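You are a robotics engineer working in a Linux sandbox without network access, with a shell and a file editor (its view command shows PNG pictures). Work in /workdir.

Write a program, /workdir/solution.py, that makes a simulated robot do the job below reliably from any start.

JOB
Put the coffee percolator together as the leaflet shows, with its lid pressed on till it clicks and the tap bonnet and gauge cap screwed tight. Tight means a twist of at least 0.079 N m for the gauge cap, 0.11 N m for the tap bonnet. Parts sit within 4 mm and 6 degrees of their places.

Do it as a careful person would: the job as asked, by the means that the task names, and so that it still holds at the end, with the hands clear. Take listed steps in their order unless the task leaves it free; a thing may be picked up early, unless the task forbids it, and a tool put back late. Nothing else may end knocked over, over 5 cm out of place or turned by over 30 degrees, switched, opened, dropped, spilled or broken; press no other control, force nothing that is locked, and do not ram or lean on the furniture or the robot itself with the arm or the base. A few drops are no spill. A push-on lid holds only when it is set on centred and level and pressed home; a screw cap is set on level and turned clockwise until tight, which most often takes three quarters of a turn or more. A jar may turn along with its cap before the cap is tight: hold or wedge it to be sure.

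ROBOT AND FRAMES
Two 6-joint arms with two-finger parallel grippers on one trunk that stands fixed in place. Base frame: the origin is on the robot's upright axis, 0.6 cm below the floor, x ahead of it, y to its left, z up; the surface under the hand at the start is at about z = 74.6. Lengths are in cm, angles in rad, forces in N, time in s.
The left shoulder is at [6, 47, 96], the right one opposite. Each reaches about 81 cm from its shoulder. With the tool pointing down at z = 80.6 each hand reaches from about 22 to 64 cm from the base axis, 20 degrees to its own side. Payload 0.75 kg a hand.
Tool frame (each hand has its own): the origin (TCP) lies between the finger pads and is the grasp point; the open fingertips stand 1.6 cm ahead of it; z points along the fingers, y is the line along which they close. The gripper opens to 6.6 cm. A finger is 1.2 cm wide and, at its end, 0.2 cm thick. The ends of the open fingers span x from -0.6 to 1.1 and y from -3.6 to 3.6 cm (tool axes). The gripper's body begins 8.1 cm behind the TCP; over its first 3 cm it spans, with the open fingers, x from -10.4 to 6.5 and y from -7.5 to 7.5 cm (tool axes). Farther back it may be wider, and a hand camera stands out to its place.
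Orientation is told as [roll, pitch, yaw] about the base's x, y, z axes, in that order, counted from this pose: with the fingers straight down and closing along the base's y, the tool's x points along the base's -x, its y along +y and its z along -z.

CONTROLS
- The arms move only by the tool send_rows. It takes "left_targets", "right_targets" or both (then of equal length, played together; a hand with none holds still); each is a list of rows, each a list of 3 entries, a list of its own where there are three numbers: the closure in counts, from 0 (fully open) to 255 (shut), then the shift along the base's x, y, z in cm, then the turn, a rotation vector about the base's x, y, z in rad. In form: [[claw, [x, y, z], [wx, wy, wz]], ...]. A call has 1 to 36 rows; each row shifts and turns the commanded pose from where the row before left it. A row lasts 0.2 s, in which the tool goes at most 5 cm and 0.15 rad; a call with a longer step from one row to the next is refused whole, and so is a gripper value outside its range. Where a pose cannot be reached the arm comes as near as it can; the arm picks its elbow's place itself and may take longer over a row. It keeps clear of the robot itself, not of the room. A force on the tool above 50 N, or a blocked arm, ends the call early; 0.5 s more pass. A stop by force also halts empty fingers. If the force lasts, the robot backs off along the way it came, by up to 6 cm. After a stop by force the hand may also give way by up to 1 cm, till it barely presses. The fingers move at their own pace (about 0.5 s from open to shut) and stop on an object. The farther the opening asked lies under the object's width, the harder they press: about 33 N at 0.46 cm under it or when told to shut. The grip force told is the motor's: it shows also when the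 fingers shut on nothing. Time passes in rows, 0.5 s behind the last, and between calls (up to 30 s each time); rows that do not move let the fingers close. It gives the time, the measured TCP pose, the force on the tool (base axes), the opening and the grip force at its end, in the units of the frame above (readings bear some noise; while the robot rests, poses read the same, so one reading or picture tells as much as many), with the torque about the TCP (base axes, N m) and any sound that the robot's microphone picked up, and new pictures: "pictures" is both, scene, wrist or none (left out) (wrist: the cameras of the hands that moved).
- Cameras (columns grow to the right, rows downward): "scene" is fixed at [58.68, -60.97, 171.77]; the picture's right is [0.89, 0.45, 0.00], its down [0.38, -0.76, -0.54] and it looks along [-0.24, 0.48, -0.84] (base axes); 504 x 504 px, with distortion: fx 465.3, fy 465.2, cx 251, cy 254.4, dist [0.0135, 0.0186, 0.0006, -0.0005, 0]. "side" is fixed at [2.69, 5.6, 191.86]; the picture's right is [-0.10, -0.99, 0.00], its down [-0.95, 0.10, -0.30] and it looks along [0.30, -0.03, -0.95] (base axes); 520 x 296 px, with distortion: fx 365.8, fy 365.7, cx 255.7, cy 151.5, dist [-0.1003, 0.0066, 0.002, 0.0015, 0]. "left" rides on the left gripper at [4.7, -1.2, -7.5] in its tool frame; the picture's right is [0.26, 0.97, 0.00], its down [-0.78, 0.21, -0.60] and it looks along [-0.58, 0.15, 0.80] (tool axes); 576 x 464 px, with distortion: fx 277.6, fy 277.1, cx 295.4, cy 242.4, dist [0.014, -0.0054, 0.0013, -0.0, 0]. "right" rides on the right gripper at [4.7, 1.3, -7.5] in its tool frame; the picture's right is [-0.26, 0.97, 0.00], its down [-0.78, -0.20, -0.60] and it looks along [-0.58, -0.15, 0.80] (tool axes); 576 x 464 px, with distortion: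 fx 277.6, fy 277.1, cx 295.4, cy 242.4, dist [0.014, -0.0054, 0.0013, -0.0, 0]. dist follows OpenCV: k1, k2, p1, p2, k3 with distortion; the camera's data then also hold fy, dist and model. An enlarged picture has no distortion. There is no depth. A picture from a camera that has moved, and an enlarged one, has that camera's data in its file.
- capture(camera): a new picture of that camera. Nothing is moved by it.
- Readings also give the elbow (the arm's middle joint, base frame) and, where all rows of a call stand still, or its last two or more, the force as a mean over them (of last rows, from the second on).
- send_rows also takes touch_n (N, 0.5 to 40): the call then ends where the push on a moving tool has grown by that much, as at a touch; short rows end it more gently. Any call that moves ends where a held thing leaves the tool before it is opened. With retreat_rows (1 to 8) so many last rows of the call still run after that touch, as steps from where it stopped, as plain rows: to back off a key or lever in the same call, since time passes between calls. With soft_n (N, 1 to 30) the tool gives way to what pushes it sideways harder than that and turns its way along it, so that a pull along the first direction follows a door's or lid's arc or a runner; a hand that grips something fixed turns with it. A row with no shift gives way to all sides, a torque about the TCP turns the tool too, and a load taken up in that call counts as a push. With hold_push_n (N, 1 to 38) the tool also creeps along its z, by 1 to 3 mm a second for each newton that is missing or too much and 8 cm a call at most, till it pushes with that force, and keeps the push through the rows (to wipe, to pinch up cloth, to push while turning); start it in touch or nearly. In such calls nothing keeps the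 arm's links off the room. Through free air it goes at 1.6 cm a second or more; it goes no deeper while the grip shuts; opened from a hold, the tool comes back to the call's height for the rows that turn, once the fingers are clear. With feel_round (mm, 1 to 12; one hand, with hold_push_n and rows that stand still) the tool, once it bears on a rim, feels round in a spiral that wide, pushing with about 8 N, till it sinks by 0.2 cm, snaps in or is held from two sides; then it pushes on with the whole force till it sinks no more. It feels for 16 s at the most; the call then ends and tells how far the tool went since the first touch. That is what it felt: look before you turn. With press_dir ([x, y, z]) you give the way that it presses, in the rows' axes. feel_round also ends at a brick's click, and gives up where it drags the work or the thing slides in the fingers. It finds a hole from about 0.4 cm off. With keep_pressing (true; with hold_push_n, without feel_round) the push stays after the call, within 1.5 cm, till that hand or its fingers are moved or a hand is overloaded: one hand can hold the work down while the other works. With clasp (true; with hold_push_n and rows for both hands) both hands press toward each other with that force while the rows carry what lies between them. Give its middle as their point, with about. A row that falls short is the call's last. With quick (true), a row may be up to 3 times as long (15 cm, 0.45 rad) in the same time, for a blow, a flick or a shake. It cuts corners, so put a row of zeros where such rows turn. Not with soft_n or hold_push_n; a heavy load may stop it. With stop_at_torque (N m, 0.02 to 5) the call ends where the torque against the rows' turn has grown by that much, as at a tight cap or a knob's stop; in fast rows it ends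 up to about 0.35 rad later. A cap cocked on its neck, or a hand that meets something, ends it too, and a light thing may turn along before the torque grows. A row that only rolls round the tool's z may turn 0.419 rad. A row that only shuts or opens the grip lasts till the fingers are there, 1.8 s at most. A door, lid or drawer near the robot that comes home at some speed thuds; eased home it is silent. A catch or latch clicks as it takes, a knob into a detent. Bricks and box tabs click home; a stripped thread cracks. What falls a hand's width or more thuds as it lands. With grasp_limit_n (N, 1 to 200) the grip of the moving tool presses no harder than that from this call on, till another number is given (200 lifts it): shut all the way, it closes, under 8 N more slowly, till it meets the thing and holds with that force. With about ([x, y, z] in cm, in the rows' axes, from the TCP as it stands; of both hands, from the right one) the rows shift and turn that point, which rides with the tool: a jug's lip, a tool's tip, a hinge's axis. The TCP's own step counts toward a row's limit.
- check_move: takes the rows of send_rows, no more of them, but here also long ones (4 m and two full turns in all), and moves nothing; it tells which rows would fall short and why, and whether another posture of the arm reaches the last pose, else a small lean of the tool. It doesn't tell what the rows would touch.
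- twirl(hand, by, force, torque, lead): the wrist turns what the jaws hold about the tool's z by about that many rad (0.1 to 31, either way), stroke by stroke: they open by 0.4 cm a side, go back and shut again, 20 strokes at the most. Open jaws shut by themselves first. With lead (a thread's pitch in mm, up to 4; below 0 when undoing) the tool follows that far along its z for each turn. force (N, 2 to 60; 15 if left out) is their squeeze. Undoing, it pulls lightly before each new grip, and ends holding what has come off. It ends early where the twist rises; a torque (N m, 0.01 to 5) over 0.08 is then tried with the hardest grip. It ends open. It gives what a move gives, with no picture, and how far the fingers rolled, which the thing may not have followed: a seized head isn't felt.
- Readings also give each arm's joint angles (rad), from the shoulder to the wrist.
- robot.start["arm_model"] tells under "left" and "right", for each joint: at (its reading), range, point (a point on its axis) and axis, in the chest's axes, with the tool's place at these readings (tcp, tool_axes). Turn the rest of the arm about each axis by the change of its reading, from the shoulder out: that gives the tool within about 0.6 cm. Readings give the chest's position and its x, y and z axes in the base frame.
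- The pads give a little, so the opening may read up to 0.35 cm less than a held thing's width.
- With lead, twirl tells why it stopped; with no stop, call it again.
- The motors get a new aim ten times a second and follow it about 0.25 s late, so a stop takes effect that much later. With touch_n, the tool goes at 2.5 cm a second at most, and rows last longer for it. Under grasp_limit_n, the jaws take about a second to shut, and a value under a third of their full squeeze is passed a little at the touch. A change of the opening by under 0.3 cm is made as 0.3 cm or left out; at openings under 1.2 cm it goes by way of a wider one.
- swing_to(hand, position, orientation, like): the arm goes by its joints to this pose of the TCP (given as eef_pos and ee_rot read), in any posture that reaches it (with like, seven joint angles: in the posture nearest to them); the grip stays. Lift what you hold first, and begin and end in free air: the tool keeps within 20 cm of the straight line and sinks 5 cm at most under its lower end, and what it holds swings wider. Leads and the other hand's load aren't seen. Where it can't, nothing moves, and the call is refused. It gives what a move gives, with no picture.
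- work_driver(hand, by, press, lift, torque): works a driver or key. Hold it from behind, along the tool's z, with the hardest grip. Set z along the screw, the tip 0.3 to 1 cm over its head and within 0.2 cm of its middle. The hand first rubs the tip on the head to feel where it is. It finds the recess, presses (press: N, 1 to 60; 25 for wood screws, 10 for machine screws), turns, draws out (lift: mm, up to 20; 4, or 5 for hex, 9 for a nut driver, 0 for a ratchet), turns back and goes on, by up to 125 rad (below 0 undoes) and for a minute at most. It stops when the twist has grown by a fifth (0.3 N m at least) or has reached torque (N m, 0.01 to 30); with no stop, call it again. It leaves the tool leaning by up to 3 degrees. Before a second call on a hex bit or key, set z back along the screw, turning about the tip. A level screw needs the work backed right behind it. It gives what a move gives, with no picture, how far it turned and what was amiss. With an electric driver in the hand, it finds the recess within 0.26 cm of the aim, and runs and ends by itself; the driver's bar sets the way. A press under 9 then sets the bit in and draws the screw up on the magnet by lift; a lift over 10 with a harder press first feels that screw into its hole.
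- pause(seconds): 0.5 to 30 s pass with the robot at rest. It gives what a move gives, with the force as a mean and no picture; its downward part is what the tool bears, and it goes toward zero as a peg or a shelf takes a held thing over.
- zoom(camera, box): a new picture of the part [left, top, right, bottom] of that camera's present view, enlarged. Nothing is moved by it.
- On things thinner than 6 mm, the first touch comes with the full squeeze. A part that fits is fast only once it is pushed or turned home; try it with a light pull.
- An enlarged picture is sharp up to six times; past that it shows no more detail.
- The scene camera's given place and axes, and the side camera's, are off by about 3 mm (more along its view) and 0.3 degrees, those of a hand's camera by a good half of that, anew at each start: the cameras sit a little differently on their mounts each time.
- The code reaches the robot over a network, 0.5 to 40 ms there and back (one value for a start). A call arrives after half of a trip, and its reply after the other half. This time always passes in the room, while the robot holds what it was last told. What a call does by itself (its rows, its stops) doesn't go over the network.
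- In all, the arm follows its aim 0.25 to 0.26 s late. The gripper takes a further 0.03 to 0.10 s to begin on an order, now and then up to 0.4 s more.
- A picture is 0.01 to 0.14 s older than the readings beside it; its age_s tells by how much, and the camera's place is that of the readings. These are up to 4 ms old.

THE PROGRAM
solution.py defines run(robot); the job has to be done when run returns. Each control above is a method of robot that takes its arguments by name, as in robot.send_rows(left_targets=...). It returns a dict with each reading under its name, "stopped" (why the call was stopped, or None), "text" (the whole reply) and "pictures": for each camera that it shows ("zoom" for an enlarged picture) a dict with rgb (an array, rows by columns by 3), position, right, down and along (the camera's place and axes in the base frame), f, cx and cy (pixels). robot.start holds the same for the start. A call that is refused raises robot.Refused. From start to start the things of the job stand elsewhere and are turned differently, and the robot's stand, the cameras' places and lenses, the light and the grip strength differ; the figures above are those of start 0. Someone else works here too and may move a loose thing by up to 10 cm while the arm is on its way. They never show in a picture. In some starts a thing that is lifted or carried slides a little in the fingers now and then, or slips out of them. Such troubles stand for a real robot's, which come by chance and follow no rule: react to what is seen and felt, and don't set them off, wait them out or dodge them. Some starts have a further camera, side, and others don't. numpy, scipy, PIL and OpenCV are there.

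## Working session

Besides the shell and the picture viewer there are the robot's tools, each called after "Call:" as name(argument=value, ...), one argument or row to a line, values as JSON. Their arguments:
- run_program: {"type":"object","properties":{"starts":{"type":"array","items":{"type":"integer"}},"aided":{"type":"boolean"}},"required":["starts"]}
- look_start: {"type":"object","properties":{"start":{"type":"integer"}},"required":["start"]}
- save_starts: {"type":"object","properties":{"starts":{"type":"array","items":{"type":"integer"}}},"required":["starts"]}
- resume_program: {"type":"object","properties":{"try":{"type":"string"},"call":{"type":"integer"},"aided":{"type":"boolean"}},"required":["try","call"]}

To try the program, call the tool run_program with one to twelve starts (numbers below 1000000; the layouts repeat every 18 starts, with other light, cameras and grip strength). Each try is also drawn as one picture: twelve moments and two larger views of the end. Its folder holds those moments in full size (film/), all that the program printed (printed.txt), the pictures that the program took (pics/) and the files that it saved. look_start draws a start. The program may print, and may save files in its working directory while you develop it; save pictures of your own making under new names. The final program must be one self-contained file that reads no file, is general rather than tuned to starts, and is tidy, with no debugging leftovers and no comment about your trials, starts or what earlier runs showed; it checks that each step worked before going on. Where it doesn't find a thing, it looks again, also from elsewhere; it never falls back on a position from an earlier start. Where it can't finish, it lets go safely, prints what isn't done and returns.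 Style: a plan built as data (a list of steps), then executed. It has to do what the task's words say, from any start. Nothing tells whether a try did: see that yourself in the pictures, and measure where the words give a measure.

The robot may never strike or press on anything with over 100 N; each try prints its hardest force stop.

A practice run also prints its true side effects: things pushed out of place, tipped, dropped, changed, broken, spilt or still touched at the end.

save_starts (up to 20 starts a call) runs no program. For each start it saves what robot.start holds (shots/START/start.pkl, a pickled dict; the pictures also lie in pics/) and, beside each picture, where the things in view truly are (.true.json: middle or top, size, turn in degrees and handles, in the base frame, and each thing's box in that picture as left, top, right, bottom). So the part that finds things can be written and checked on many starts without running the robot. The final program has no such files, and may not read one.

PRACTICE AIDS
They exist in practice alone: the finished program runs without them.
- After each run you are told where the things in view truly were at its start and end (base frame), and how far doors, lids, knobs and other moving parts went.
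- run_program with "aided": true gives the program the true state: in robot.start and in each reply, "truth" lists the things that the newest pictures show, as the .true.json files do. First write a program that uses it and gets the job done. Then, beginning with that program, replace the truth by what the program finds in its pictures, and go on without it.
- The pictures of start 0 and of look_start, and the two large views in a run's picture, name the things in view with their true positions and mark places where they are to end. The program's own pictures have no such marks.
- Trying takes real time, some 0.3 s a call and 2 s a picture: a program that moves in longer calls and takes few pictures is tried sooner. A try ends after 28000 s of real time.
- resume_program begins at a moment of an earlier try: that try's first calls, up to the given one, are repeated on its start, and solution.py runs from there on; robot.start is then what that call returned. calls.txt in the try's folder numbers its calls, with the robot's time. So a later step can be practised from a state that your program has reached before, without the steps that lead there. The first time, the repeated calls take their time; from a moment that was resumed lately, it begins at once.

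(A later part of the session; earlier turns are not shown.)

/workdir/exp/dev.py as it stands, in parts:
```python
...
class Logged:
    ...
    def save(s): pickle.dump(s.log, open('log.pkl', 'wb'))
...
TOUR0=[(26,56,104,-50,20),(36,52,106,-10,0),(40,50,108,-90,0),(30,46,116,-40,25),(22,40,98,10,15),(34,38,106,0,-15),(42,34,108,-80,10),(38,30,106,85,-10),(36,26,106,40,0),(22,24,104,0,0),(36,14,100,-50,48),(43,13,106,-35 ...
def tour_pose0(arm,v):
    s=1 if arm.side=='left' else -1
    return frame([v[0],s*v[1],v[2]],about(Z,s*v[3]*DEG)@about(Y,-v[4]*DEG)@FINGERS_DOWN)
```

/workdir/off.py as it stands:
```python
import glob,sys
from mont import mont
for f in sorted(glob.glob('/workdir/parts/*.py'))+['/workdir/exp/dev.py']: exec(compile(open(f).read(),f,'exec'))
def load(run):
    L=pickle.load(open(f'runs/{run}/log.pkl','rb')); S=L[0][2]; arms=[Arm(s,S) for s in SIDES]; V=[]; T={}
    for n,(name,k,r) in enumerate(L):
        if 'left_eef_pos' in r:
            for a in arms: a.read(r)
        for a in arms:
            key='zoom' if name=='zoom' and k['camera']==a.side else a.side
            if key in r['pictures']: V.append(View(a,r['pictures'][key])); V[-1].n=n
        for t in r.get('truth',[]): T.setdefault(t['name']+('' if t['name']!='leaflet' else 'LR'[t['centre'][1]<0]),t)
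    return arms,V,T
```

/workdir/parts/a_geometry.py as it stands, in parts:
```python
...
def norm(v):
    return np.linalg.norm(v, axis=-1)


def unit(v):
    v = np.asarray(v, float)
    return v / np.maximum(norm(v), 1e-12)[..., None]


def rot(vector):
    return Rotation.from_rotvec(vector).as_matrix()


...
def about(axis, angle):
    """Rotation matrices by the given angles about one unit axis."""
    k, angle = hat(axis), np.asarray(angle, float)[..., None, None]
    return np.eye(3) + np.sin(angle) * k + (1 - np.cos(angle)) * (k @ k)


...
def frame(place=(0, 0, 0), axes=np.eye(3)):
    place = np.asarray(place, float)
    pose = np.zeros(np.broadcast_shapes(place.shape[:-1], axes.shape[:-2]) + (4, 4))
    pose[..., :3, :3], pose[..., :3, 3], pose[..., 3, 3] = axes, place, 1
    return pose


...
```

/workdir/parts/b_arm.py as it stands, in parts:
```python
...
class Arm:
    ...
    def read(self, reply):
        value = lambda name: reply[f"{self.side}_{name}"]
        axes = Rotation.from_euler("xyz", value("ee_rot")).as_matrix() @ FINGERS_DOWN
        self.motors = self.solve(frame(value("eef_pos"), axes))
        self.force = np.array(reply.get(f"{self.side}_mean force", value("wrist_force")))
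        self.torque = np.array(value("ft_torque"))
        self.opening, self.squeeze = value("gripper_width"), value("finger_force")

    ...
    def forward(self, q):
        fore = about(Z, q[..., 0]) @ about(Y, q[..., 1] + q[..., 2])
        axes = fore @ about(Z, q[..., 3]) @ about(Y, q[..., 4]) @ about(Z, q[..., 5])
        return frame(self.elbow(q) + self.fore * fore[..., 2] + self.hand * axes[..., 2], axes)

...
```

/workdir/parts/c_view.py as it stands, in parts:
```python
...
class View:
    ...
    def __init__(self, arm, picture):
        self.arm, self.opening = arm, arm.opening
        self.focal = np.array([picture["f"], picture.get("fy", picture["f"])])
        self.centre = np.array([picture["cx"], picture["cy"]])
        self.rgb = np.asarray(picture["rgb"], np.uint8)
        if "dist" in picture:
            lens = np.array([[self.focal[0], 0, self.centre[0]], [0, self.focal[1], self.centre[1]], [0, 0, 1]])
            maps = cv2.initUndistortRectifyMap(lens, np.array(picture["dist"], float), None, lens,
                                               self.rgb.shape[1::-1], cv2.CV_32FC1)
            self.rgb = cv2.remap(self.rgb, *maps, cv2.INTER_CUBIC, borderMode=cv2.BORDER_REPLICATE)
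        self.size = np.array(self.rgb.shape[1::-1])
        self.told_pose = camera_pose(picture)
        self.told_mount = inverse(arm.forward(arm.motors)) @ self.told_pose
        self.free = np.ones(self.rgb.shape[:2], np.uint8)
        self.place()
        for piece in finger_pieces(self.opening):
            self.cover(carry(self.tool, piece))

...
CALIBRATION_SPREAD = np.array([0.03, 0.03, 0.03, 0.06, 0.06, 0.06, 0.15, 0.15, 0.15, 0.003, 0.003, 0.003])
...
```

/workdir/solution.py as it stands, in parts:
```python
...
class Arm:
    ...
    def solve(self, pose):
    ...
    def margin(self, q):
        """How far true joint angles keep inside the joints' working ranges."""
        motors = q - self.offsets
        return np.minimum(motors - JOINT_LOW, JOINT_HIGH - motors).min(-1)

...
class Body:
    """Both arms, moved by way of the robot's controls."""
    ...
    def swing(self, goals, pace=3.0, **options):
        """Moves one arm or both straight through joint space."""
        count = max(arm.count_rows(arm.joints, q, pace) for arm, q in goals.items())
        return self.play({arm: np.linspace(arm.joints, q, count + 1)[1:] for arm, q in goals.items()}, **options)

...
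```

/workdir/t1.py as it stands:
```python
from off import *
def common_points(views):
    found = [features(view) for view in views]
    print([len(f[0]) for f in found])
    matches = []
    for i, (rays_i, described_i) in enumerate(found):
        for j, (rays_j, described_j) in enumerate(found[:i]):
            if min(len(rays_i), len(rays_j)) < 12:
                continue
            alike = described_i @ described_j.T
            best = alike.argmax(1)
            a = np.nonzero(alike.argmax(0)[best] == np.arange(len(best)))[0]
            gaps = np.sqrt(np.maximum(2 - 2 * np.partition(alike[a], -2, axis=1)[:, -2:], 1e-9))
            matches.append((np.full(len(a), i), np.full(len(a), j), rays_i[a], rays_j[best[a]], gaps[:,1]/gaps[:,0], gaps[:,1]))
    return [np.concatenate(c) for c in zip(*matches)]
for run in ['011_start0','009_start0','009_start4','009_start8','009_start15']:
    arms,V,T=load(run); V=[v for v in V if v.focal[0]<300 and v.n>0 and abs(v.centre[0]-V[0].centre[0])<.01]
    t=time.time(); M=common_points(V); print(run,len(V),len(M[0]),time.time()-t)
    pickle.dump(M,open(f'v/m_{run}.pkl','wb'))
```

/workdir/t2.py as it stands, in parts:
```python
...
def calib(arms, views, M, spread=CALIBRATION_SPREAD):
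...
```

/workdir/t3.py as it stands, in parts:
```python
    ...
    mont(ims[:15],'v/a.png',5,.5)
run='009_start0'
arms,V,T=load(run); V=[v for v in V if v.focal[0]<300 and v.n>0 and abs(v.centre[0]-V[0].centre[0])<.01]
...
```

```bash
cd /workdir && sed -i 's/self.centre = np.array(\[picture\["cx"\], picture\["cy"\]\])/self.centre = np.array([picture["cx"], picture["cy"]]) - 0.5/' parts/c_view.py && cat > exp/e5.py <<'E'
def run(robot):
    robot=Logged(robot); B=Body(robot); L,R=B.arms
    B.swing({a:a.solve(tour_pose0(a,(26,36,108,0,0))) for a in B.arms})
    for a,b in zip(TOUR0,TOUR0[::-1]):
        B.swing({L:L.solve(tour_pose0(L,a)),R:R.solve(tour_pose0(R,b))},rest=6,pictures='wrist')
    B.swing({a:a.solve(tour_pose0(a,(26,36,108,0,0))) for a in B.arms})
    for v in [(40,30,118,-20,50),(50,44,114,-45,30),(30,52,120,-30,55),(48,30,110,-100,-20),(50,44,110,60,-10)]:
        print(v,[a.margin(a.solve(tour_pose0(a,v))) for a in B.arms])
        if L.margin(L.solve(tour_pose0(L,v)))>0: B.swing({a:a.solve(tour_pose0(a,v)) for a in B.arms},rest=6,pictures='wrist')
    robot.save()
E
cat parts/*.py exp/dev.py exp/e5.py > solution.py
```

```text
(no output)
```

Call:
run_program(
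  starts=[0,4,8],
  aided=true,
)

```text
start 0: the program ran to its end; ended at 95 s after 21 calls; force stops 0; side effects: none; picture: runs/012_start0/film.png
truly, at the start (base frame, cm): percolator pot middle [49.8, -0.7, 84.6], turned -96.0 degrees; pump stem middle [35.6, 30.5, 81.4], turned -108.0 degrees; stem spring middle [29.3, 10.7, 75.7], turned 29.0 degrees; coffee basket middle [44.0, 19.8, 76.9], turned -177.0 degrees; water spreader middle [46.3, 34.0, 75.3], turned 74.0 degrees; gauge tube middle [48.0, -38.4, 80.3], turned -93.0 degrees; tap seal middle [38.3, -42.0, 75.7], turned 46.0 degrees; percolator lid middle [43.1, -22.9, 76.9], turned 88.0 degrees; gauge cap middle [43.0, -47.7, 75.7], turned 136.0 degrees; tap bonnet middle [33.1, -36.0, 76.4], turned -12.0 degrees; tube holder middle [48.0, -38.4, 76.1], turned -93.0 degrees; leaflet middle [62.1, -37.5, 87.9], turned 88.0 degrees; leaflet middle [65.6, 36.4, 87.9], turned -92.0 degrees
truly, at the end (base frame, cm): percolator pot middle [49.8, -0.7, 84.6], turned -96.0 degrees; pump stem middle [35.6, 30.5, 81.4], turned -108.0 degrees; stem spring middle [29.3, 10.7, 75.7], turned 29.0 degrees; coffee basket middle [44.0, 19.8, 76.9], turned -177.0 degrees; water spreader middle [46.3, 34.0, 75.3], turned 74.0 degrees; gauge tube middle [48.0, -38.4, 80.3], turned -93.0 degrees; tap seal middle [38.3, -42.0, 75.7], turned 46.0 degrees; percolator lid middle [43.1, -22.9, 76.9], turned 88.0 degrees; gauge cap middle [43.0, -47.7, 75.7], turned 136.0 degrees; tap bonnet middle [33.1, -36.0, 76.4], turned -12.0 degrees; leaflet middle [62.1, -37.5, 87.9], turned 88.0 degrees; leaflet middle [65.6, 36.4, 87.9], turned -92.0 degrees; tube holder middle [48.0, -38.4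, 76.1], turned -93.0 degrees; communion cup middle [79.8, -44.6, 76.5], turned 88.0 degrees; communion cup middle [80.0, -38.4, 76.5], turned 88.0 degrees; stand mixer middle [69.0, 85.3, 103.3], turned 88.0 degrees
(40, 30, 118, -20, 50) [np.float64(0.683405047772162), np.float64(0.6833802341091713)]
(50, 44, 114, -45, 30) [np.float64(0.6722525362064626), np.float64(0.6722321592533553)]
(30, 52, 120, -30, 55) [np.float64(0.4769207869439114), np.float64(0.47693091461792503)]
(48, 30, 110, -100, -20) [np.float64(0.1456602798299258), np.float64(0.14557625359522386)]
(50, 44, 110, 60, -10) [np.float64(0.17031343789985076), np.float64(0.1702377498840164)]

start 4: the program ran to its end; ended at 95 s after 21 calls; force stops 0; side effects: none; picture: runs/012_start4/film.png
truly, at the start (base frame, cm): percolator pot middle [58.2, 6.0, 84.2], turned 92.0 degrees; pump stem middle [34.4, 24.1, 81.0], turned 119.0 degrees; stem spring middle [40.3, 16.1, 75.3], turned 173.0 degrees; coffee basket middle [47.0, 27.5, 76.5], turned 178.0 degrees; water spreader middle [41.3, 47.8, 74.9], turned 99.0 degrees; gauge tube middle [51.0, -30.4, 79.9], turned -83.0 degrees; tap seal middle [39.6, 3.8, 75.3], turned -34.0 degrees; percolator lid middle [43.1, -17.4, 76.5], turned 98.0 degrees; gauge cap middle [50.7, -41.3, 75.3], turned 14.0 degrees; tap bonnet middle [39.8, -3.9, 76.0], turned 171.0 degrees; tube holder middle [51.0, -30.4, 75.7], turned -83.0 degrees; leaflet middle [66.1, 42.5, 87.5], turned -85.0 degrees
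truly, at the end (base frame, cm): percolator pot middle [58.2, 6.0, 84.2], turned 92.0 degrees; pump stem middle [34.4, 24.1, 81.0], turned 119.0 degrees; stem spring middle [40.3, 16.1, 75.3], turned 173.0 degrees; coffee basket middle [47.0, 27.5, 76.5], turned 178.0 degrees; water spreader middle [41.3, 47.8, 74.9], turned 99.0 degrees; gauge tube middle [51.0, -30.4, 79.9], turned -83.0 degrees; tap seal middle [39.6, 3.8, 75.3], turned -34.0 degrees; percolator lid middle [43.1, -17.4, 76.5], turned 98.0 degrees; gauge cap middle [50.7, -41.3, 75.3], turned 14.0 degrees; tap bonnet middle [39.8, -3.9, 76.0], turned 171.0 degrees; leaflet middle [66.1, 42.5, 87.5], turned -85.0 degrees; tube holder middle [51.0, -30.4, 75.7], turned -83.0 degrees; leaflet middle [71.2, -31.3, 87.5], turned 95.0 degrees
(40, 30, 118, -20, 50) [np.float64(0.6835540122219723), np.float64(0.6835598742308544)]
(50, 44, 114, -45, 30) [np.float64(0.6720899870498733), np.float64(0.6720733522329811)]
(30, 52, 120, -30, 55) [np.float64(0.4768085392147454), np.float64(0.47680544840850825)]
(48, 30, 110, -100, -20) [np.float64(0.14540333839165154), np.float64(0.14536559625171175)]
(50, 44, 110, 60, -10) [np.float64(0.17006516506417468), np.float64(0.1700299750831098)]

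start 8: the program ran to its end; ended at 96 s after 21 calls; force stops 0; side effects: none; picture: runs/012_start8/film.png
truly, at the start (base frame, cm): percolator pot middle [54.6, -4.9, 84.6], turned -91.0 degrees; pump stem middle [35.2, 14.4, 81.3], turned -39.0 degrees; stem spring middle [33.7, -6.0, 75.7], turned -68.0 degrees; coffee basket middle [47.0, 16.1, 76.8], turned -69.0 degrees; water spreader middle [38.5, 34.0, 75.3], turned -131.0 degrees; gauge tube middle [44.9, -46.3, 80.3], turned -73.0 degrees; tap seal middle [38.8, -42.7, 75.7], turned -91.0 degrees; percolator lid middle [45.0, -26.9, 76.9], turned 89.0 degrees; gauge cap middle [30.7, -24.9, 75.7], turned -88.0 degrees; tap bonnet middle [36.7, -53.6, 76.4], turned -19.0 degrees; tube holder middle [44.9, -46.3, 76.1], turned -73.0 degrees; leaflet middle [64.5, 33.4, 87.8], turned -88.0 degrees
truly, at the end (base frame, cm): percolator pot middle [54.6, -4.9, 84.6], turned -91.0 degrees; pump stem middle [35.2, 14.4, 81.3], turned -39.0 degrees; stem spring middle [33.7, -6.0, 75.7], turned -68.0 degrees; coffee basket middle [47.0, 16.1, 76.8], turned -69.0 degrees; water spreader middle [38.5, 34.0, 75.3], turned -131.0 degrees; gauge tube middle [44.9, -46.3, 80.3], turned -73.0 degrees; tap seal middle [38.8, -42.7, 75.7], turned -91.0 degrees; percolator lid middle [45.0, -26.9, 76.9], turned 89.0 degrees; gauge cap middle [30.7, -24.9, 75.7], turned -88.0 degrees; tap bonnet middle [36.7, -53.6, 76.4], turned -19.0 degrees; leaflet middle [64.5, 33.4, 87.8], turned -88.0 degrees; leaflet middle [66.0, -40.6, 87.8], turned 92.0 degrees; tube holder middle [44.9, -46.3, 76.1], turned -73.0 degrees; stand mixer middle [64.6, 82.4, 103.3], turned 92.0 degrees; stand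 mixer head middle [63.6, 82.3, 120.6], turned to -0.0 degrees (shut 0.0, open 50.0); stand mixer beater middle [71.6, 82.6, 105.2], turned to 0.0 degrees (shut 0.0, open 180.0)
truly, parts that move: stand mixer head turns from 0 (shut) to 50 (open) degrees: -0 at the start, -0 to -0 on the way, -0 at the end; stand mixer beater turns from 0 (shut) to 180 (open) degrees: 0 at the start, 0 to 0 on the way, 0 at the end
(40, 30, 118, -20, 50) [np.float64(0.6836659955764597), np.float64(0.6835113672347244)]
(50, 44, 114, -45, 30) [np.float64(0.6720781394509925), np.float64(0.6722554341075038)]
(30, 52, 120, -30, 55) [np.float64(0.4767226191261129), np.float64(0.47683142104905496)]
(48, 30, 110, -100, -20) [np.float64(0.14550686642782606), np.float64(0.14579712042447746)]
(50, 44, 110, 60, -10) [np.float64(0.17015179832648175), np.float64(0.17043103525624015)]
```

```bash
cd /workdir && sed -i "s/^for run in .*/for run in ['011_start0','012_start0','012_start4','012_start8']:/; s/    print(\[len.*//" t1.py && python3 t1.py && sed -i "s/  for run in .*/  for run in ['011_start0','012_start0','012_start4','012_start8']:/" t2.py && python3 t2.py | grep -v -e ratio -e '+-' ; sed -i "s/009_start0/012_start0/" t3.py; python3 t3.py | tail -22 | cut -c1-70
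```

```text
011_start0 53 256403 4.047048807144165
012_start0 38 163255 2.6599087715148926
012_start4 38 175968 3.4643936157226562
012_start8 38 176064 2.808121919631958
left [ 0.95 -0.38  0.37 -0.61  1.18 -0.76  0.07 -0.12 -0.08 -0.06 -0.1   0.01] 
right [ 2.12  0.34 -1.02 -4.51 -0.09 -3.   -0.13  0.04  0.03  0.1   0.42 -0.02] 
011_start0 2.149578332901001
left [ 1.07 -0.39  0.4  -0.61  1.16 -0.78  0.09 -0.12 -0.06 -0.05 -0.12  0.01] 
right [ 2.51  0.1  -1.07 -4.48  0.01 -3.06 -0.33 -0.07 -0.04  0.    0.65 -0.01] 
012_start0 1.954007625579834
left [ 0.9   0.08 -0.49 -1.91 -0.7  -4.85 -0.07 -0.21  0.18  0.07 -0.06  0.01] 
right [-2.11 -0.08 -0.79  6.69 -1.09  1.9   0.13  0.16  0.1  -0.    0.28 -0.01] 
012_start4 2.387436866760254
left [-0.05 -0.14  0.2  -0.99 -0.98  0.63 -0.28  0.01  0.34  0.01 -0.15  0.01] 
right [-0.54 -0.28 -0.08  0.58  1.85  2.95  0.06  0.03 -0.05 -0.08  0.41  0.01] 
012_start8 1.7956483364105225
before 0.26255021961369995
after 0.20749747802999008
right 2 184 [ 1.23 -1.4   0.07  0.14  0.09 -0.29] [0.43 0.59 0.37 0.04
right 3 358 [ 1.16 -0.06 -0.11 -0.07  0.03 -0.11] [0.26 0.55 0.42 0.04
right 4 446 [-0.23 -0.75 -1.61  0.03  0.02 -0.21] [0.29 0.38 0.25 0.03
right 5 312 [ 0.67 -0.38 -1.56  0.02  0.04 -0.21] [0.34 0.41 0.32 0.04
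right 6 169 [-0.11 -0.73  0.13 -0.09 -0.04 -0.08] [0.34 0.55 0.5  0.07
right 7 274 [-0.28 -0.1   0.12 -0.23 -0.11 -0.14] [0.3  0.36 0.4  0.04
right 8 176 [-0.11  1.49  0.16 -0.48 -0.04 -0.13] [0.34 0.38 0.49 0.05
right 9 246 [ 0.39 -1.42 -0.3   0.12  0.15 -0.27] [0.31 0.33 0.33 0.03
right 10 214 [-0.45  0.45  0.75 -0.16 -0.12  0.03] [0.33 0.41 0.39 0.0
right 11 184 [-1.21  0.45 -0.4  -0.06 -0.08 -0.16] [0.35 0.36 0.42 0.0
right 12 612 [ 0.12  1.23 -0.33 -0.11 -0.13 -0.14] [0.33 0.37 0.42 0.0
right 13 213 [ 0.09 -0.19 -0.11  0.06  0.07 -0.22] [0.34 0.38 0.45 0.0
right 14 225 [ 0.    0.19  0.   -0.05 -0.04 -0.07] [0.32 0.4  0.38 0.0
right 15 380 [-0.36  0.47  0.28 -0.13  0.03 -0.16] [0.36 0.43 0.43 0.0
right 17 448 [ 1.19 -1.17 -1.89 -0.02 -0.04 -0.09] [0.41 0.37 0.38 0.0
right 18 461 [ 0.28  0.18 -0.67 -0.03 -0.02 -0.1 ] [0.38 0.45 0.46 0.0
right 19 541 [ 1.47  0.21 -0.71 -0.33 -0.05 -0.04] [0.48 0.59 0.48 0.0
right 20 149 [ 1.62 -0.68 -0.    0.    0.23 -0.17] [0.39 0.48 0.4  0.0
right 21 131 [ 0.15  0.36  0.5  -0.29 -0.   -0.07] [0.41 0.48 0.54 0.0
[0.119, 0.133, 0.117, 0.103, 0.125, 0.133, 0.123, 0.108, 0.115, 0.123,
```

```bash
cd /workdir && cat > t5.py <<'E'
from t2 import *
def ext(arm,views,M,which):
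    idx=[k for k,v in enumerate(views) if v.arm is arm]; mot=np.array([v.motors for v in views])
    sel=np.nonzero((M[4]<.85)&np.isin(M[0],idx)&np.isin(M[1],idx))[0]
    sp=np.r_[CALIBRATION_SPREAD,[.02,.02,.02,.02,.02],[.3]*3,[.01]*6,[.01]*6,[.005]*6]
    on=np.zeros(len(sp));on[:12]=1
    for w in which: on[{'lens':slice(12,17),'len':slice(17,20),'gain':slice(20,26),'sag':slice(26,32),'lash':slice(32,38)}[w]]=1
    sp=sp*on; base=np.array([arm.upper,arm.fore,arm.hand])
    e=1e-4*np.eye(6); com=lambda q:(arm.forward(q)@np.array([0,0,-10,1]))[:,2]
    tq=np.stack([(com(mot+x)-com(mot))/1e-4 for x in e],1)/np.array([1,30,30,10,10,1])
    dirs=np.zeros_like(mot); dirs[idx[1:]]=np.sign(np.diff(mot[idx],axis=0))
    def misses(x,sel):
        i, j, rays_i, rays_j = [m[sel] for m in M[:4]]; v=x*sp
        arm.upper,arm.fore,arm.hand=base+v[17:20]
        poses=arm.forward(mot+arm.offsets+v[:6]+v[20:26]*(mot-mot[idx].mean(0))+v[26:32]*tq+v[32:38]*dirs)@frame(arm.told_mount[:3, 3] + v[6:9], rot(v[9:12]) @ arm.told_mount[:3, :3])
        arm.upper,arm.fore,arm.hand=base
        f=lambda r:np.c_[r[:,:2]*(1+v[12:14]+v[16]*np.sum(r[:,:2]**2,1)[:,None])+v[14:16],r[:,2]]
        rays_i,rays_j=f(rays_i),f(rays_j)
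        axes_i, axes_j = poses[i, :3, :3], poses[j, :3, :3]
        a, b = np.einsum("nab,nb->na", axes_i, rays_i), np.einsum("nab,nb->na", axes_j, rays_j)
        baseline = poses[j, :3, 3] - poses[i, :3, 3]
        plane_a, plane_b = np.cross(baseline, a), np.cross(baseline, b)
        slopes = np.c_[np.einsum("nab,na->nb", axes_j[..., :2], plane_a), np.einsum("nab,na->nb", axes_i[..., :2], plane_b)]
        return views[0].focal[0] * np.sum(plane_a * b, axis=1) / (norm(slopes)+1e-9)
    x=np.zeros(len(sp)); sel=sel[np.abs(misses(x,sel))<6]
    for tol in (3,2,1.5,1,1,.7,.7,.5,.5,.4,.4,.4,.4):
        m=misses(x,sel); S=np.array([misses(x+n,sel)-m for n in 1e-4*np.eye(len(x))])/1e-4; w=tol**2/(tol**2+m**2/2)**2
        H=S*w@S.T+np.eye(len(x)); x-=np.linalg.solve(H,S@(w*m)+x)
    m=misses(x,sel); v=x*sp; print(arm.side,which,int(np.sum(.16/(.16+m**2/2))),(v[:6]+arm.offsets)*57.3,v[6:9],v[9:12]*57.3,(v[12:]*100)[on[12:]>0])
for run in ['011_start0','012_start0']:
  arms,V,T=load(run); V=[v for v in V if v.focal[0]<300 and v.n>0 and abs(v.centre[0]-V[0].centre[0])<.01]
  M=pickle.load(open(f'v/m_{run}.pkl','rb')); calib(arms,V,M)
  for a in arms:
    for w in ([],['lens'],['len'],['gain'],['sag'],['lash']): ext(a,V,M,w)
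L=pickle.load(open(f'runs/{run}/log.pkl','rb'))
for a in arms:
  print(a.shoulder,a.upper,a.fore,a.hand,a.crank)
  for _,_,r in L[6:10]:
    a.read(r); print((a.motors-np.delete(r[a.side+'_joint angles'],2))*57.3, r[a.side+'_joint angles'])
E
python3 t5.py | grep -v -e ratio -e '+-'
```

```text
left [ 0.95 -0.38  0.37 -0.61  1.18 -0.76  0.07 -0.12 -0.08 -0.06 -0.1   0.01] 
right [ 2.12  0.34 -1.02 -4.51 -0.09 -3.   -0.13  0.04  0.03  0.1   0.42 -0.02] 
left [] 3508 [ 0.95 -0.32  0.36 -0.61  1.17 -0.76] [ 0.05 -0.12 -0.07] [-0.05 -0.07  0.01] []
left ['lens'] 3519 [ 0.95 -0.28  0.38 -0.61  1.14 -0.78] [ 0.06 -0.13 -0.13] [-0.06 -0.06  0.01] [-0.08 -0.05 -0.01 -0.1  -0.16]
left ['len'] 3510 [ 0.95 -0.35  0.37 -0.61  1.19 -0.75] [ 0.05 -0.12 -0.02] [-0.05 -0.07  0.01] [-2.81  0.22 -6.7 ]
left ['gain'] 3535 [ 0.95 -0.5   0.54 -0.61  1.17 -0.75] [ 0.06 -0.11 -0.05] [-0.03 -0.09  0.01] [ 0.11 -0.   -0.1  -0.11 -0.05  0.  ]
left ['sag'] 3535 [ 0.95 -0.24  0.18 -0.61  1.14 -0.77] [ 0.05 -0.11 -0.03] [-0.04 -0.08  0.01] [ 0.    0.05 -0.33 -0.16  0.06  0.  ]
left ['lash'] 3551 [ 0.95 -0.3   0.37 -0.6   1.17 -0.79] [ 0.06 -0.12 -0.06] [-0.04 -0.08  0.01] [ 0.02 -0.05 -0.04 -0.01 -0.01 -0.03]
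right [] 1042 [ 2.12 -0.52 -0.91 -4.45  0.16 -3.15] [ 0.06 -0.01 -0.07] [0.07 0.04 0.  ] []
right ['lens'] 1047 [ 2.12 -0.52 -0.91 -4.45  0.16 -3.18] [ 0.09 -0.01 -0.15] [ 0.06 -0.05  0.  ] [-0.19 -0.22 -0.05 -0.24 -0.  ]
right ['len'] 1048 [ 2.12 -0.65 -0.85 -4.45  0.24 -3.16] [ 0.06 -0.01 -0.01] [0.07 0.04 0.  ] [-8.31  7.04 -4.73]
right ['gain'] 1047 [ 2.12 -0.63 -0.79 -4.44  0.16 -3.14] [ 0.06 -0.   -0.01] [0.09 0.02 0.  ] [-0.02 -0.01 -0.08 -0.19 -0.09 -0.04]
right ['sag'] 1045 [ 2.12 -0.6  -0.84 -4.44  0.16 -3.14] [ 0.05 -0.01 -0.04] [0.08 0.03 0.  ] [ 0.   -0.05 -0.   -0.22 -0.02  0.  ]
right ['lash'] 1059 [ 2.12 -0.51 -0.83 -4.43  0.11 -3.08] [ 0.02  0.02 -0.02] [ 0.08  0.1  -0.  ] [ 0.05  0.05  0.03 -0.04 -0.05  0.01]
left [ 1.07 -0.39  0.4  -0.61  1.16 -0.78  0.09 -0.12 -0.06 -0.05 -0.12  0.01] 
right [ 2.51  0.1  -1.07 -4.48  0.01 -3.06 -0.33 -0.07 -0.04  0.    0.65 -0.01] 
left [] 4985 [ 1.07 -0.35  0.4  -0.61  1.15 -0.8 ] [ 0.07 -0.12 -0.07] [-0.04 -0.09  0.01] []
left ['lens'] 4993 [ 1.07 -0.35  0.39 -0.61  1.16 -0.82] [ 0.07 -0.11 -0.07] [-0.07 -0.1   0.01] [ 0.05  0.01 -0.08 -0.03 -0.01]
left ['len'] 4992 [ 1.07 -0.38  0.41 -0.61  1.18 -0.79] [ 0.07 -0.11 -0.02] [-0.04 -0.09  0.01] [-4.7   1.04 -6.5 ]
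left ['gain'] 4999 [ 1.07 -0.36  0.43 -0.62  1.15 -0.78] [ 0.06 -0.1  -0.04] [-0.02 -0.09  0.01] [-0.02 -0.06 -0.07 -0.1  -0.05 -0.05]
left ['sag'] 4992 [ 1.07 -0.27  0.42 -0.62  1.16 -0.79] [ 0.09 -0.12 -0.05] [-0.03 -0.11  0.01] [ 0.    0.06  0.09 -0.05 -0.04  0.  ]
left ['lash'] 5006 [ 1.07 -0.32  0.34 -0.61  1.18 -0.81] [ 0.08 -0.13 -0.05] [-0.04 -0.09  0.01] [ 0.02 -0.03 -0.    0.02  0.01 -0.01]
right [] 1486 [ 2.51 -0.44 -0.9  -4.43  0.1  -3.07] [ 0.05 -0.03 -0.01] [0.04 0.07 0.  ] []
right ['lens'] 1486 [ 2.51 -0.45 -0.89 -4.43  0.1  -3.07] [ 0.04 -0.02  0.02] [0.04 0.07 0.  ] [ 0.06  0.05 -0.03  0.02  0.01]
right ['len'] 1489 [ 2.51 -0.57 -0.77 -4.43  0.12 -3.07] [ 0.05 -0.03 -0.01] [0.04 0.06 0.  ] [-8.22  6.49 -2.03]
right ['gain'] 1511 [ 2.51 -0.47 -0.87 -4.46  0.11 -3.06] [ 0.01 -0.03  0.03] [0.05 0.14 0.  ] [ 0.06  0.29  0.13 -0.01 -0.12  0.01]
right ['sag'] 1503 [ 2.51 -0.68 -0.94 -4.44  0.09 -3.06] [ 0.02 -0.03  0.01] [0.04 0.11 0.  ] [ 0.   -0.17 -0.33 -0.05  0.07  0.  ]
right ['lash'] 1495 [ 2.51 -0.44 -0.92 -4.43  0.11 -3.05] [ 0.05 -0.01 -0.01] [0.05 0.09 0.  ] [ 0.02 -0.    0.01  0.   -0.01  0.02]
[ 6. 47. 96.] 30.585736871947354 30.000508329026697 19.9745863536645 0.19602717322629304
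[-72.33  -0.01   0.06  24.75  -0.14 -98.26] [0.63, -0.756, 0.0, 2.473, -0.215, 1.255, 0.855]
[-30.8   -0.06   0.06  -8.14  -0.08 -31.98] [0.269, -0.035, 0.0, 1.649, 0.072, 1.794, 0.279]
[-30.38  -0.    -0.02 -18.5    0.03 128.8 ] [0.265, 0.051, 0.0, 1.47, 0.161, 1.574, -1.124]
[ -46.45    0.09   -0.01  -17.11   -0.   -214.57] [0.405, 0.012, 0.0, 1.569, 0.15, 1.545, 1.871]
[  6. -47.  96.] 30.586613084812118 29.997743248451204 19.974909261370875 0.1959396010142822
[-0.01 -0.03  0.03 -0.   -0.04  0.12] [0.991, -0.258, 0.0, 1.88, -0.038, 1.518, 0.988]
[ 0.03 -0.12  0.07 -0.05 -0.11  0.02] [0.627, 0.023, 0.0, 1.534, -0.016, 1.581, 1.314]
[ 0.07  0.05  0.02 -0.1   0.    0.1 ] [0.407, -0.023, 0.0, 1.59, 0.152, 1.515, 1.894]
[-0.03  0.   -0.02  0.1  -0.01 -0.01] [0.264, 0.059, 0.0, 1.443, 0.162, 1.613, -1.117]
```

```bash
cd /workdir && cat > t6.py <<'E'
from t2 import *
for run in ['011_start0','012_start0','012_start4','012_start8']:
  arms,V,T=load(run); V=[v for v in V if v.focal[0]<300 and v.n>0 and abs(v.centre[0]-V[0].centre[0])<.01]
  M=pickle.load(open(f'v/m_{run}.pkl','rb')); side=np.array([v.arm.side=='right' for v in V]); same=side[M[0]]==side[M[1]]
  calib(arms,V,[m[same] for m in M]); P=np.array([v.pose for v in V])
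  sp=np.array([1,1,1,.01,.01,.05,.05])
  def misses(x,sel):
        i, j, rays_i, rays_j = [m[sel] for m in M[:4]]; v=x*sp; s=arms[1].shoulder; s0=arms[0].shoulder
        poses=np.where(side[:,None,None],frame(s+v[:3]*[0,1,1],rot(v[3:6]))@frame(-s)@P,frame(s0,about(Z,v[6]))@frame(-s0)@P)
        axes_i, axes_j = poses[i, :3, :3], poses[j, :3, :3]
        a, b = np.einsum("nab,nb->na", axes_i, rays_i), np.einsum("nab,nb->na", axes_j, rays_j)
        baseline = poses[j, :3, 3] - poses[i, :3, 3]
        plane_a, plane_b = np.cross(baseline, a), np.cross(baseline, b)
        slopes = np.c_[np.einsum("nab,na->nb", axes_j[..., :2], plane_a), np.einsum("nab,na->nb", axes_i[..., :2], plane_b)]
        return 278 * np.sum(plane_a * b, axis=1) / (norm(slopes)+1e-9)
  x=np.zeros(7); sel=np.nonzero(~same&(M[4]<.8))[0]
  for tol in np.maximum(20*.72**np.arange(24),.4):
        m=misses(x,sel); S=np.array([misses(x+n,sel)-m for n in 1e-4*np.eye(len(x))])/1e-4; w=tol**2/(tol**2+m**2/2)**2
        H=S*w@S.T+np.eye(len(x)); x-=np.linalg.solve(H,S@(w*m)+x)
  U=sp*np.array([1,1,1,57.3,57.3,57.3,57.3]); print(run,(np.abs(m)<1).sum(),x*U,np.sqrt(np.diag(np.linalg.inv(H)))*U)
E
python3 t6.py | grep -v -e ratio -e '+-'
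```

```text
left [ 0.   -0.31  0.36 -0.61  1.17 -0.77  0.04 -0.13 -0.09 -0.06 -0.05  0.01] 
right [-0.   -0.54 -0.88 -4.45  0.15 -3.15  0.08 -0.03 -0.04  0.04 -0.01 -0.  ] 
011_start0 832 [ 0.    0.11 -0.38 -0.18  0.79  1.88  0.74] [1.   0.02 0.02 0.01 0.01 0.01 0.01]
left [ 0.   -0.34  0.39 -0.61  1.15 -0.8   0.07 -0.12 -0.07 -0.04 -0.08  0.01] 
right [-0.   -0.48 -0.87 -4.43  0.1  -3.05  0.09 -0.01  0.    0.06  0.02 -0.  ] 
012_start0 729 [ 0.    0.41 -0.43 -0.2   0.66  1.9   0.67] [1.   0.06 0.03 0.02 0.01 0.01 0.01]
left [ 0.    0.14 -0.51 -1.9  -0.7  -4.88 -0.11 -0.22  0.16  0.06 -0.    0.02] 
right [ 0.   -0.06 -0.89  6.71 -1.09  1.93  0.22  0.19  0.1   0.02  0.09 -0.01] 
012_start4 820 [ 0.   -0.67 -0.37  0.22  0.29 -2.    0.69] [1.   0.06 0.03 0.02 0.01 0.01 0.02]
left [-0.   -0.01  0.16 -0.97 -0.98  0.59 -0.33 -0.    0.31  0.01 -0.04  0.01] 
right [ 0.   -0.29 -0.18  0.58  1.87  2.92  0.22  0.02  0.05 -0.09  0.09  0.01] 
012_start8 1063 [ 0.   -0.22 -0.08  0.13  0.51 -0.55 -0.18] [1.   0.04 0.03 0.02 0.01 0.01 0.01]
```

```bash
cd /workdir && python3 - <<'E'
import pickle,numpy as np
np.set_printoptions(linewidth=200,suppress=True,precision=4)
for s in (0,4):
  S=pickle.load(open(f'shots/{s}/start.pkl','rb'))
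  for h in('left','right'):
    m=S['arm_model'][h]; print(np.c_[m['at'],m['range'],m['point'],m['axis']][:4 if s else 7])
E
```

```text
[[ 0.9123 -3.0543  3.0543  6.     47.     -4.81    0.      0.     -1.    ]
 [ 0.3307 -1.8151  1.2217  6.     47.      0.      0.7909  0.6119  0.    ]
 [ 0.      0.      0.      6.     47.      0.      0.      0.      0.    ]
 [ 1.3285  0.0349  3.1067 15.41   34.84   26.44    0.7909  0.6119  0.    ]
 [ 0.0007 -3.0543  3.0543 27.6    19.08   24.67   -0.6095  0.7878  0.0884]
 [ 1.5039 -1.8326  2.1991 33.69   11.2    23.79    0.7909  0.612  -0.0006]
 [ 0.909  -3.0543  3.0543 33.55   11.38   13.32    0.0137 -0.0167  0.9998]]
[[  0.4992  -3.0543   3.0543   6.     -47.      -4.8      0.       0.       1.    ]
 [  0.0225  -1.8151   1.2217   6.     -47.       0.      -0.4787   0.878    0.    ]
 [  0.       0.       0.       6.     -47.       0.       0.       0.       0.    ]
 [  1.6371   0.0349   3.1067  11.82   -43.83    29.86    -0.4787   0.878    0.    ]
 [  0.0014  -3.0543   3.0543  29.31   -34.29    28.09     0.8745   0.4768  -0.0887]
 [  1.5047  -1.8326   2.1991  38.05   -29.52    27.2     -0.4786   0.878    0.0014]
 [  0.4964  -3.0543   3.0543  37.84   -29.62    16.73    -0.0205  -0.0096  -0.9997]]
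[[ 0.7151 -3.0543  3.0543  6.     47.     -4.8     0.      0.     -1.    ]
 [ 0.1649 -1.8151  1.2217  6.     47.      0.      0.6557  0.755   0.    ]
 [ 0.      0.      0.      6.     47.      0.      0.      0.      0.    ]
 [ 1.4786  0.0349  3.1067 14.16   39.92   28.61    0.6557  0.755   0.    ]]
[[  0.9348  -3.0543   3.0543   6.     -47.      -4.81     0.       0.       1.    ]
 [  0.4229  -1.8151   1.2217   6.     -47.       0.      -0.8045   0.5939   0.    ]
 [  0.       0.       0.       6.     -47.       0.       0.       0.       0.    ]
 [  1.1975   0.0349   3.1067  16.54   -32.73    24.91    -0.8045   0.5939   0.    ]]
```

```bash
cd /workdir && cat > t7.py <<'E'
from t2 import *
for run in ['011_start0','012_start0','012_start4','012_start8']:
  arms,V,T=load(run); V=[v for v in V if v.focal[0]<300 and v.n>0 and abs(v.centre[0]-V[0].centre[0])<.01]
  M=pickle.load(open(f'v/m_{run}.pkl','rb')); side=np.array([v.arm.side=='right' for v in V]); same=side[M[0]]==side[M[1]]
  calib(arms,V,[m[same] for m in M]); P=np.array([v.pose for v in V]); tz=T['percolator pot']['foot_top_z'][0]
  for s in (0,1):
    i,j,ri,rj=[m[same&(side[M[0]]==s)&(M[4]<.85)] for m in M[:4]]
    a,b=unit(np.einsum('nab,nb->na',P[i,:3,:3],ri)),unit(np.einsum('nab,nb->na',P[j,:3,:3],rj)); d=P[j,:3,3]-P[i,:3,3]; n=np.cross(a,b)
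    t=np.sum(np.cross(d,b)*n,1)/np.sum(n*n,1); X3=P[i,:3,3]+t[:,None]*a; ok=(np.abs(np.sum(d*unit(n),1))<.1)&(norm(n)>.25)&(np.abs(X3[:,2]-tz)<2)
    X3=X3[ok]; A=np.c_[X3[:,:2]-arms[s].shoulder[:2],np.ones(len(X3))]; c=np.array([0,0,np.median(X3[:,2])])
    for tol in (.5,.3,.2,.1,.1,.07,.07,.07,.07):
        w=1/(1+((X3[:,2]-A@c)/tol)**2)**2; c=np.linalg.solve(A.T*w@A,A.T*w@X3[:,2])
    print('##',run,s,len(X3),w.sum().round(),c[:2]*57.3,(c[2]-tz).round(2))
E
python3 t7.py | grep '##'
```

```text
## 011_start0 0 272 18.0 [1.47 0.48] -0.06
## 011_start0 1 213 44.0 [ 1.35 -0.24] -0.06
## 012_start0 0 169 15.0 [0.01 0.08] 1.45
## 012_start0 1 243 52.0 [0.76 0.18] 0.12
## 012_start4 0 191 25.0 [-0.48 -0.3 ] 1.79
## 012_start4 1 161 30.0 [1.14 0.08] -0.47
## 012_start8 0 200 40.0 [0.11 0.18] -0.13
## 012_start8 1 166 27.0 [1.   0.25] -0.56
```

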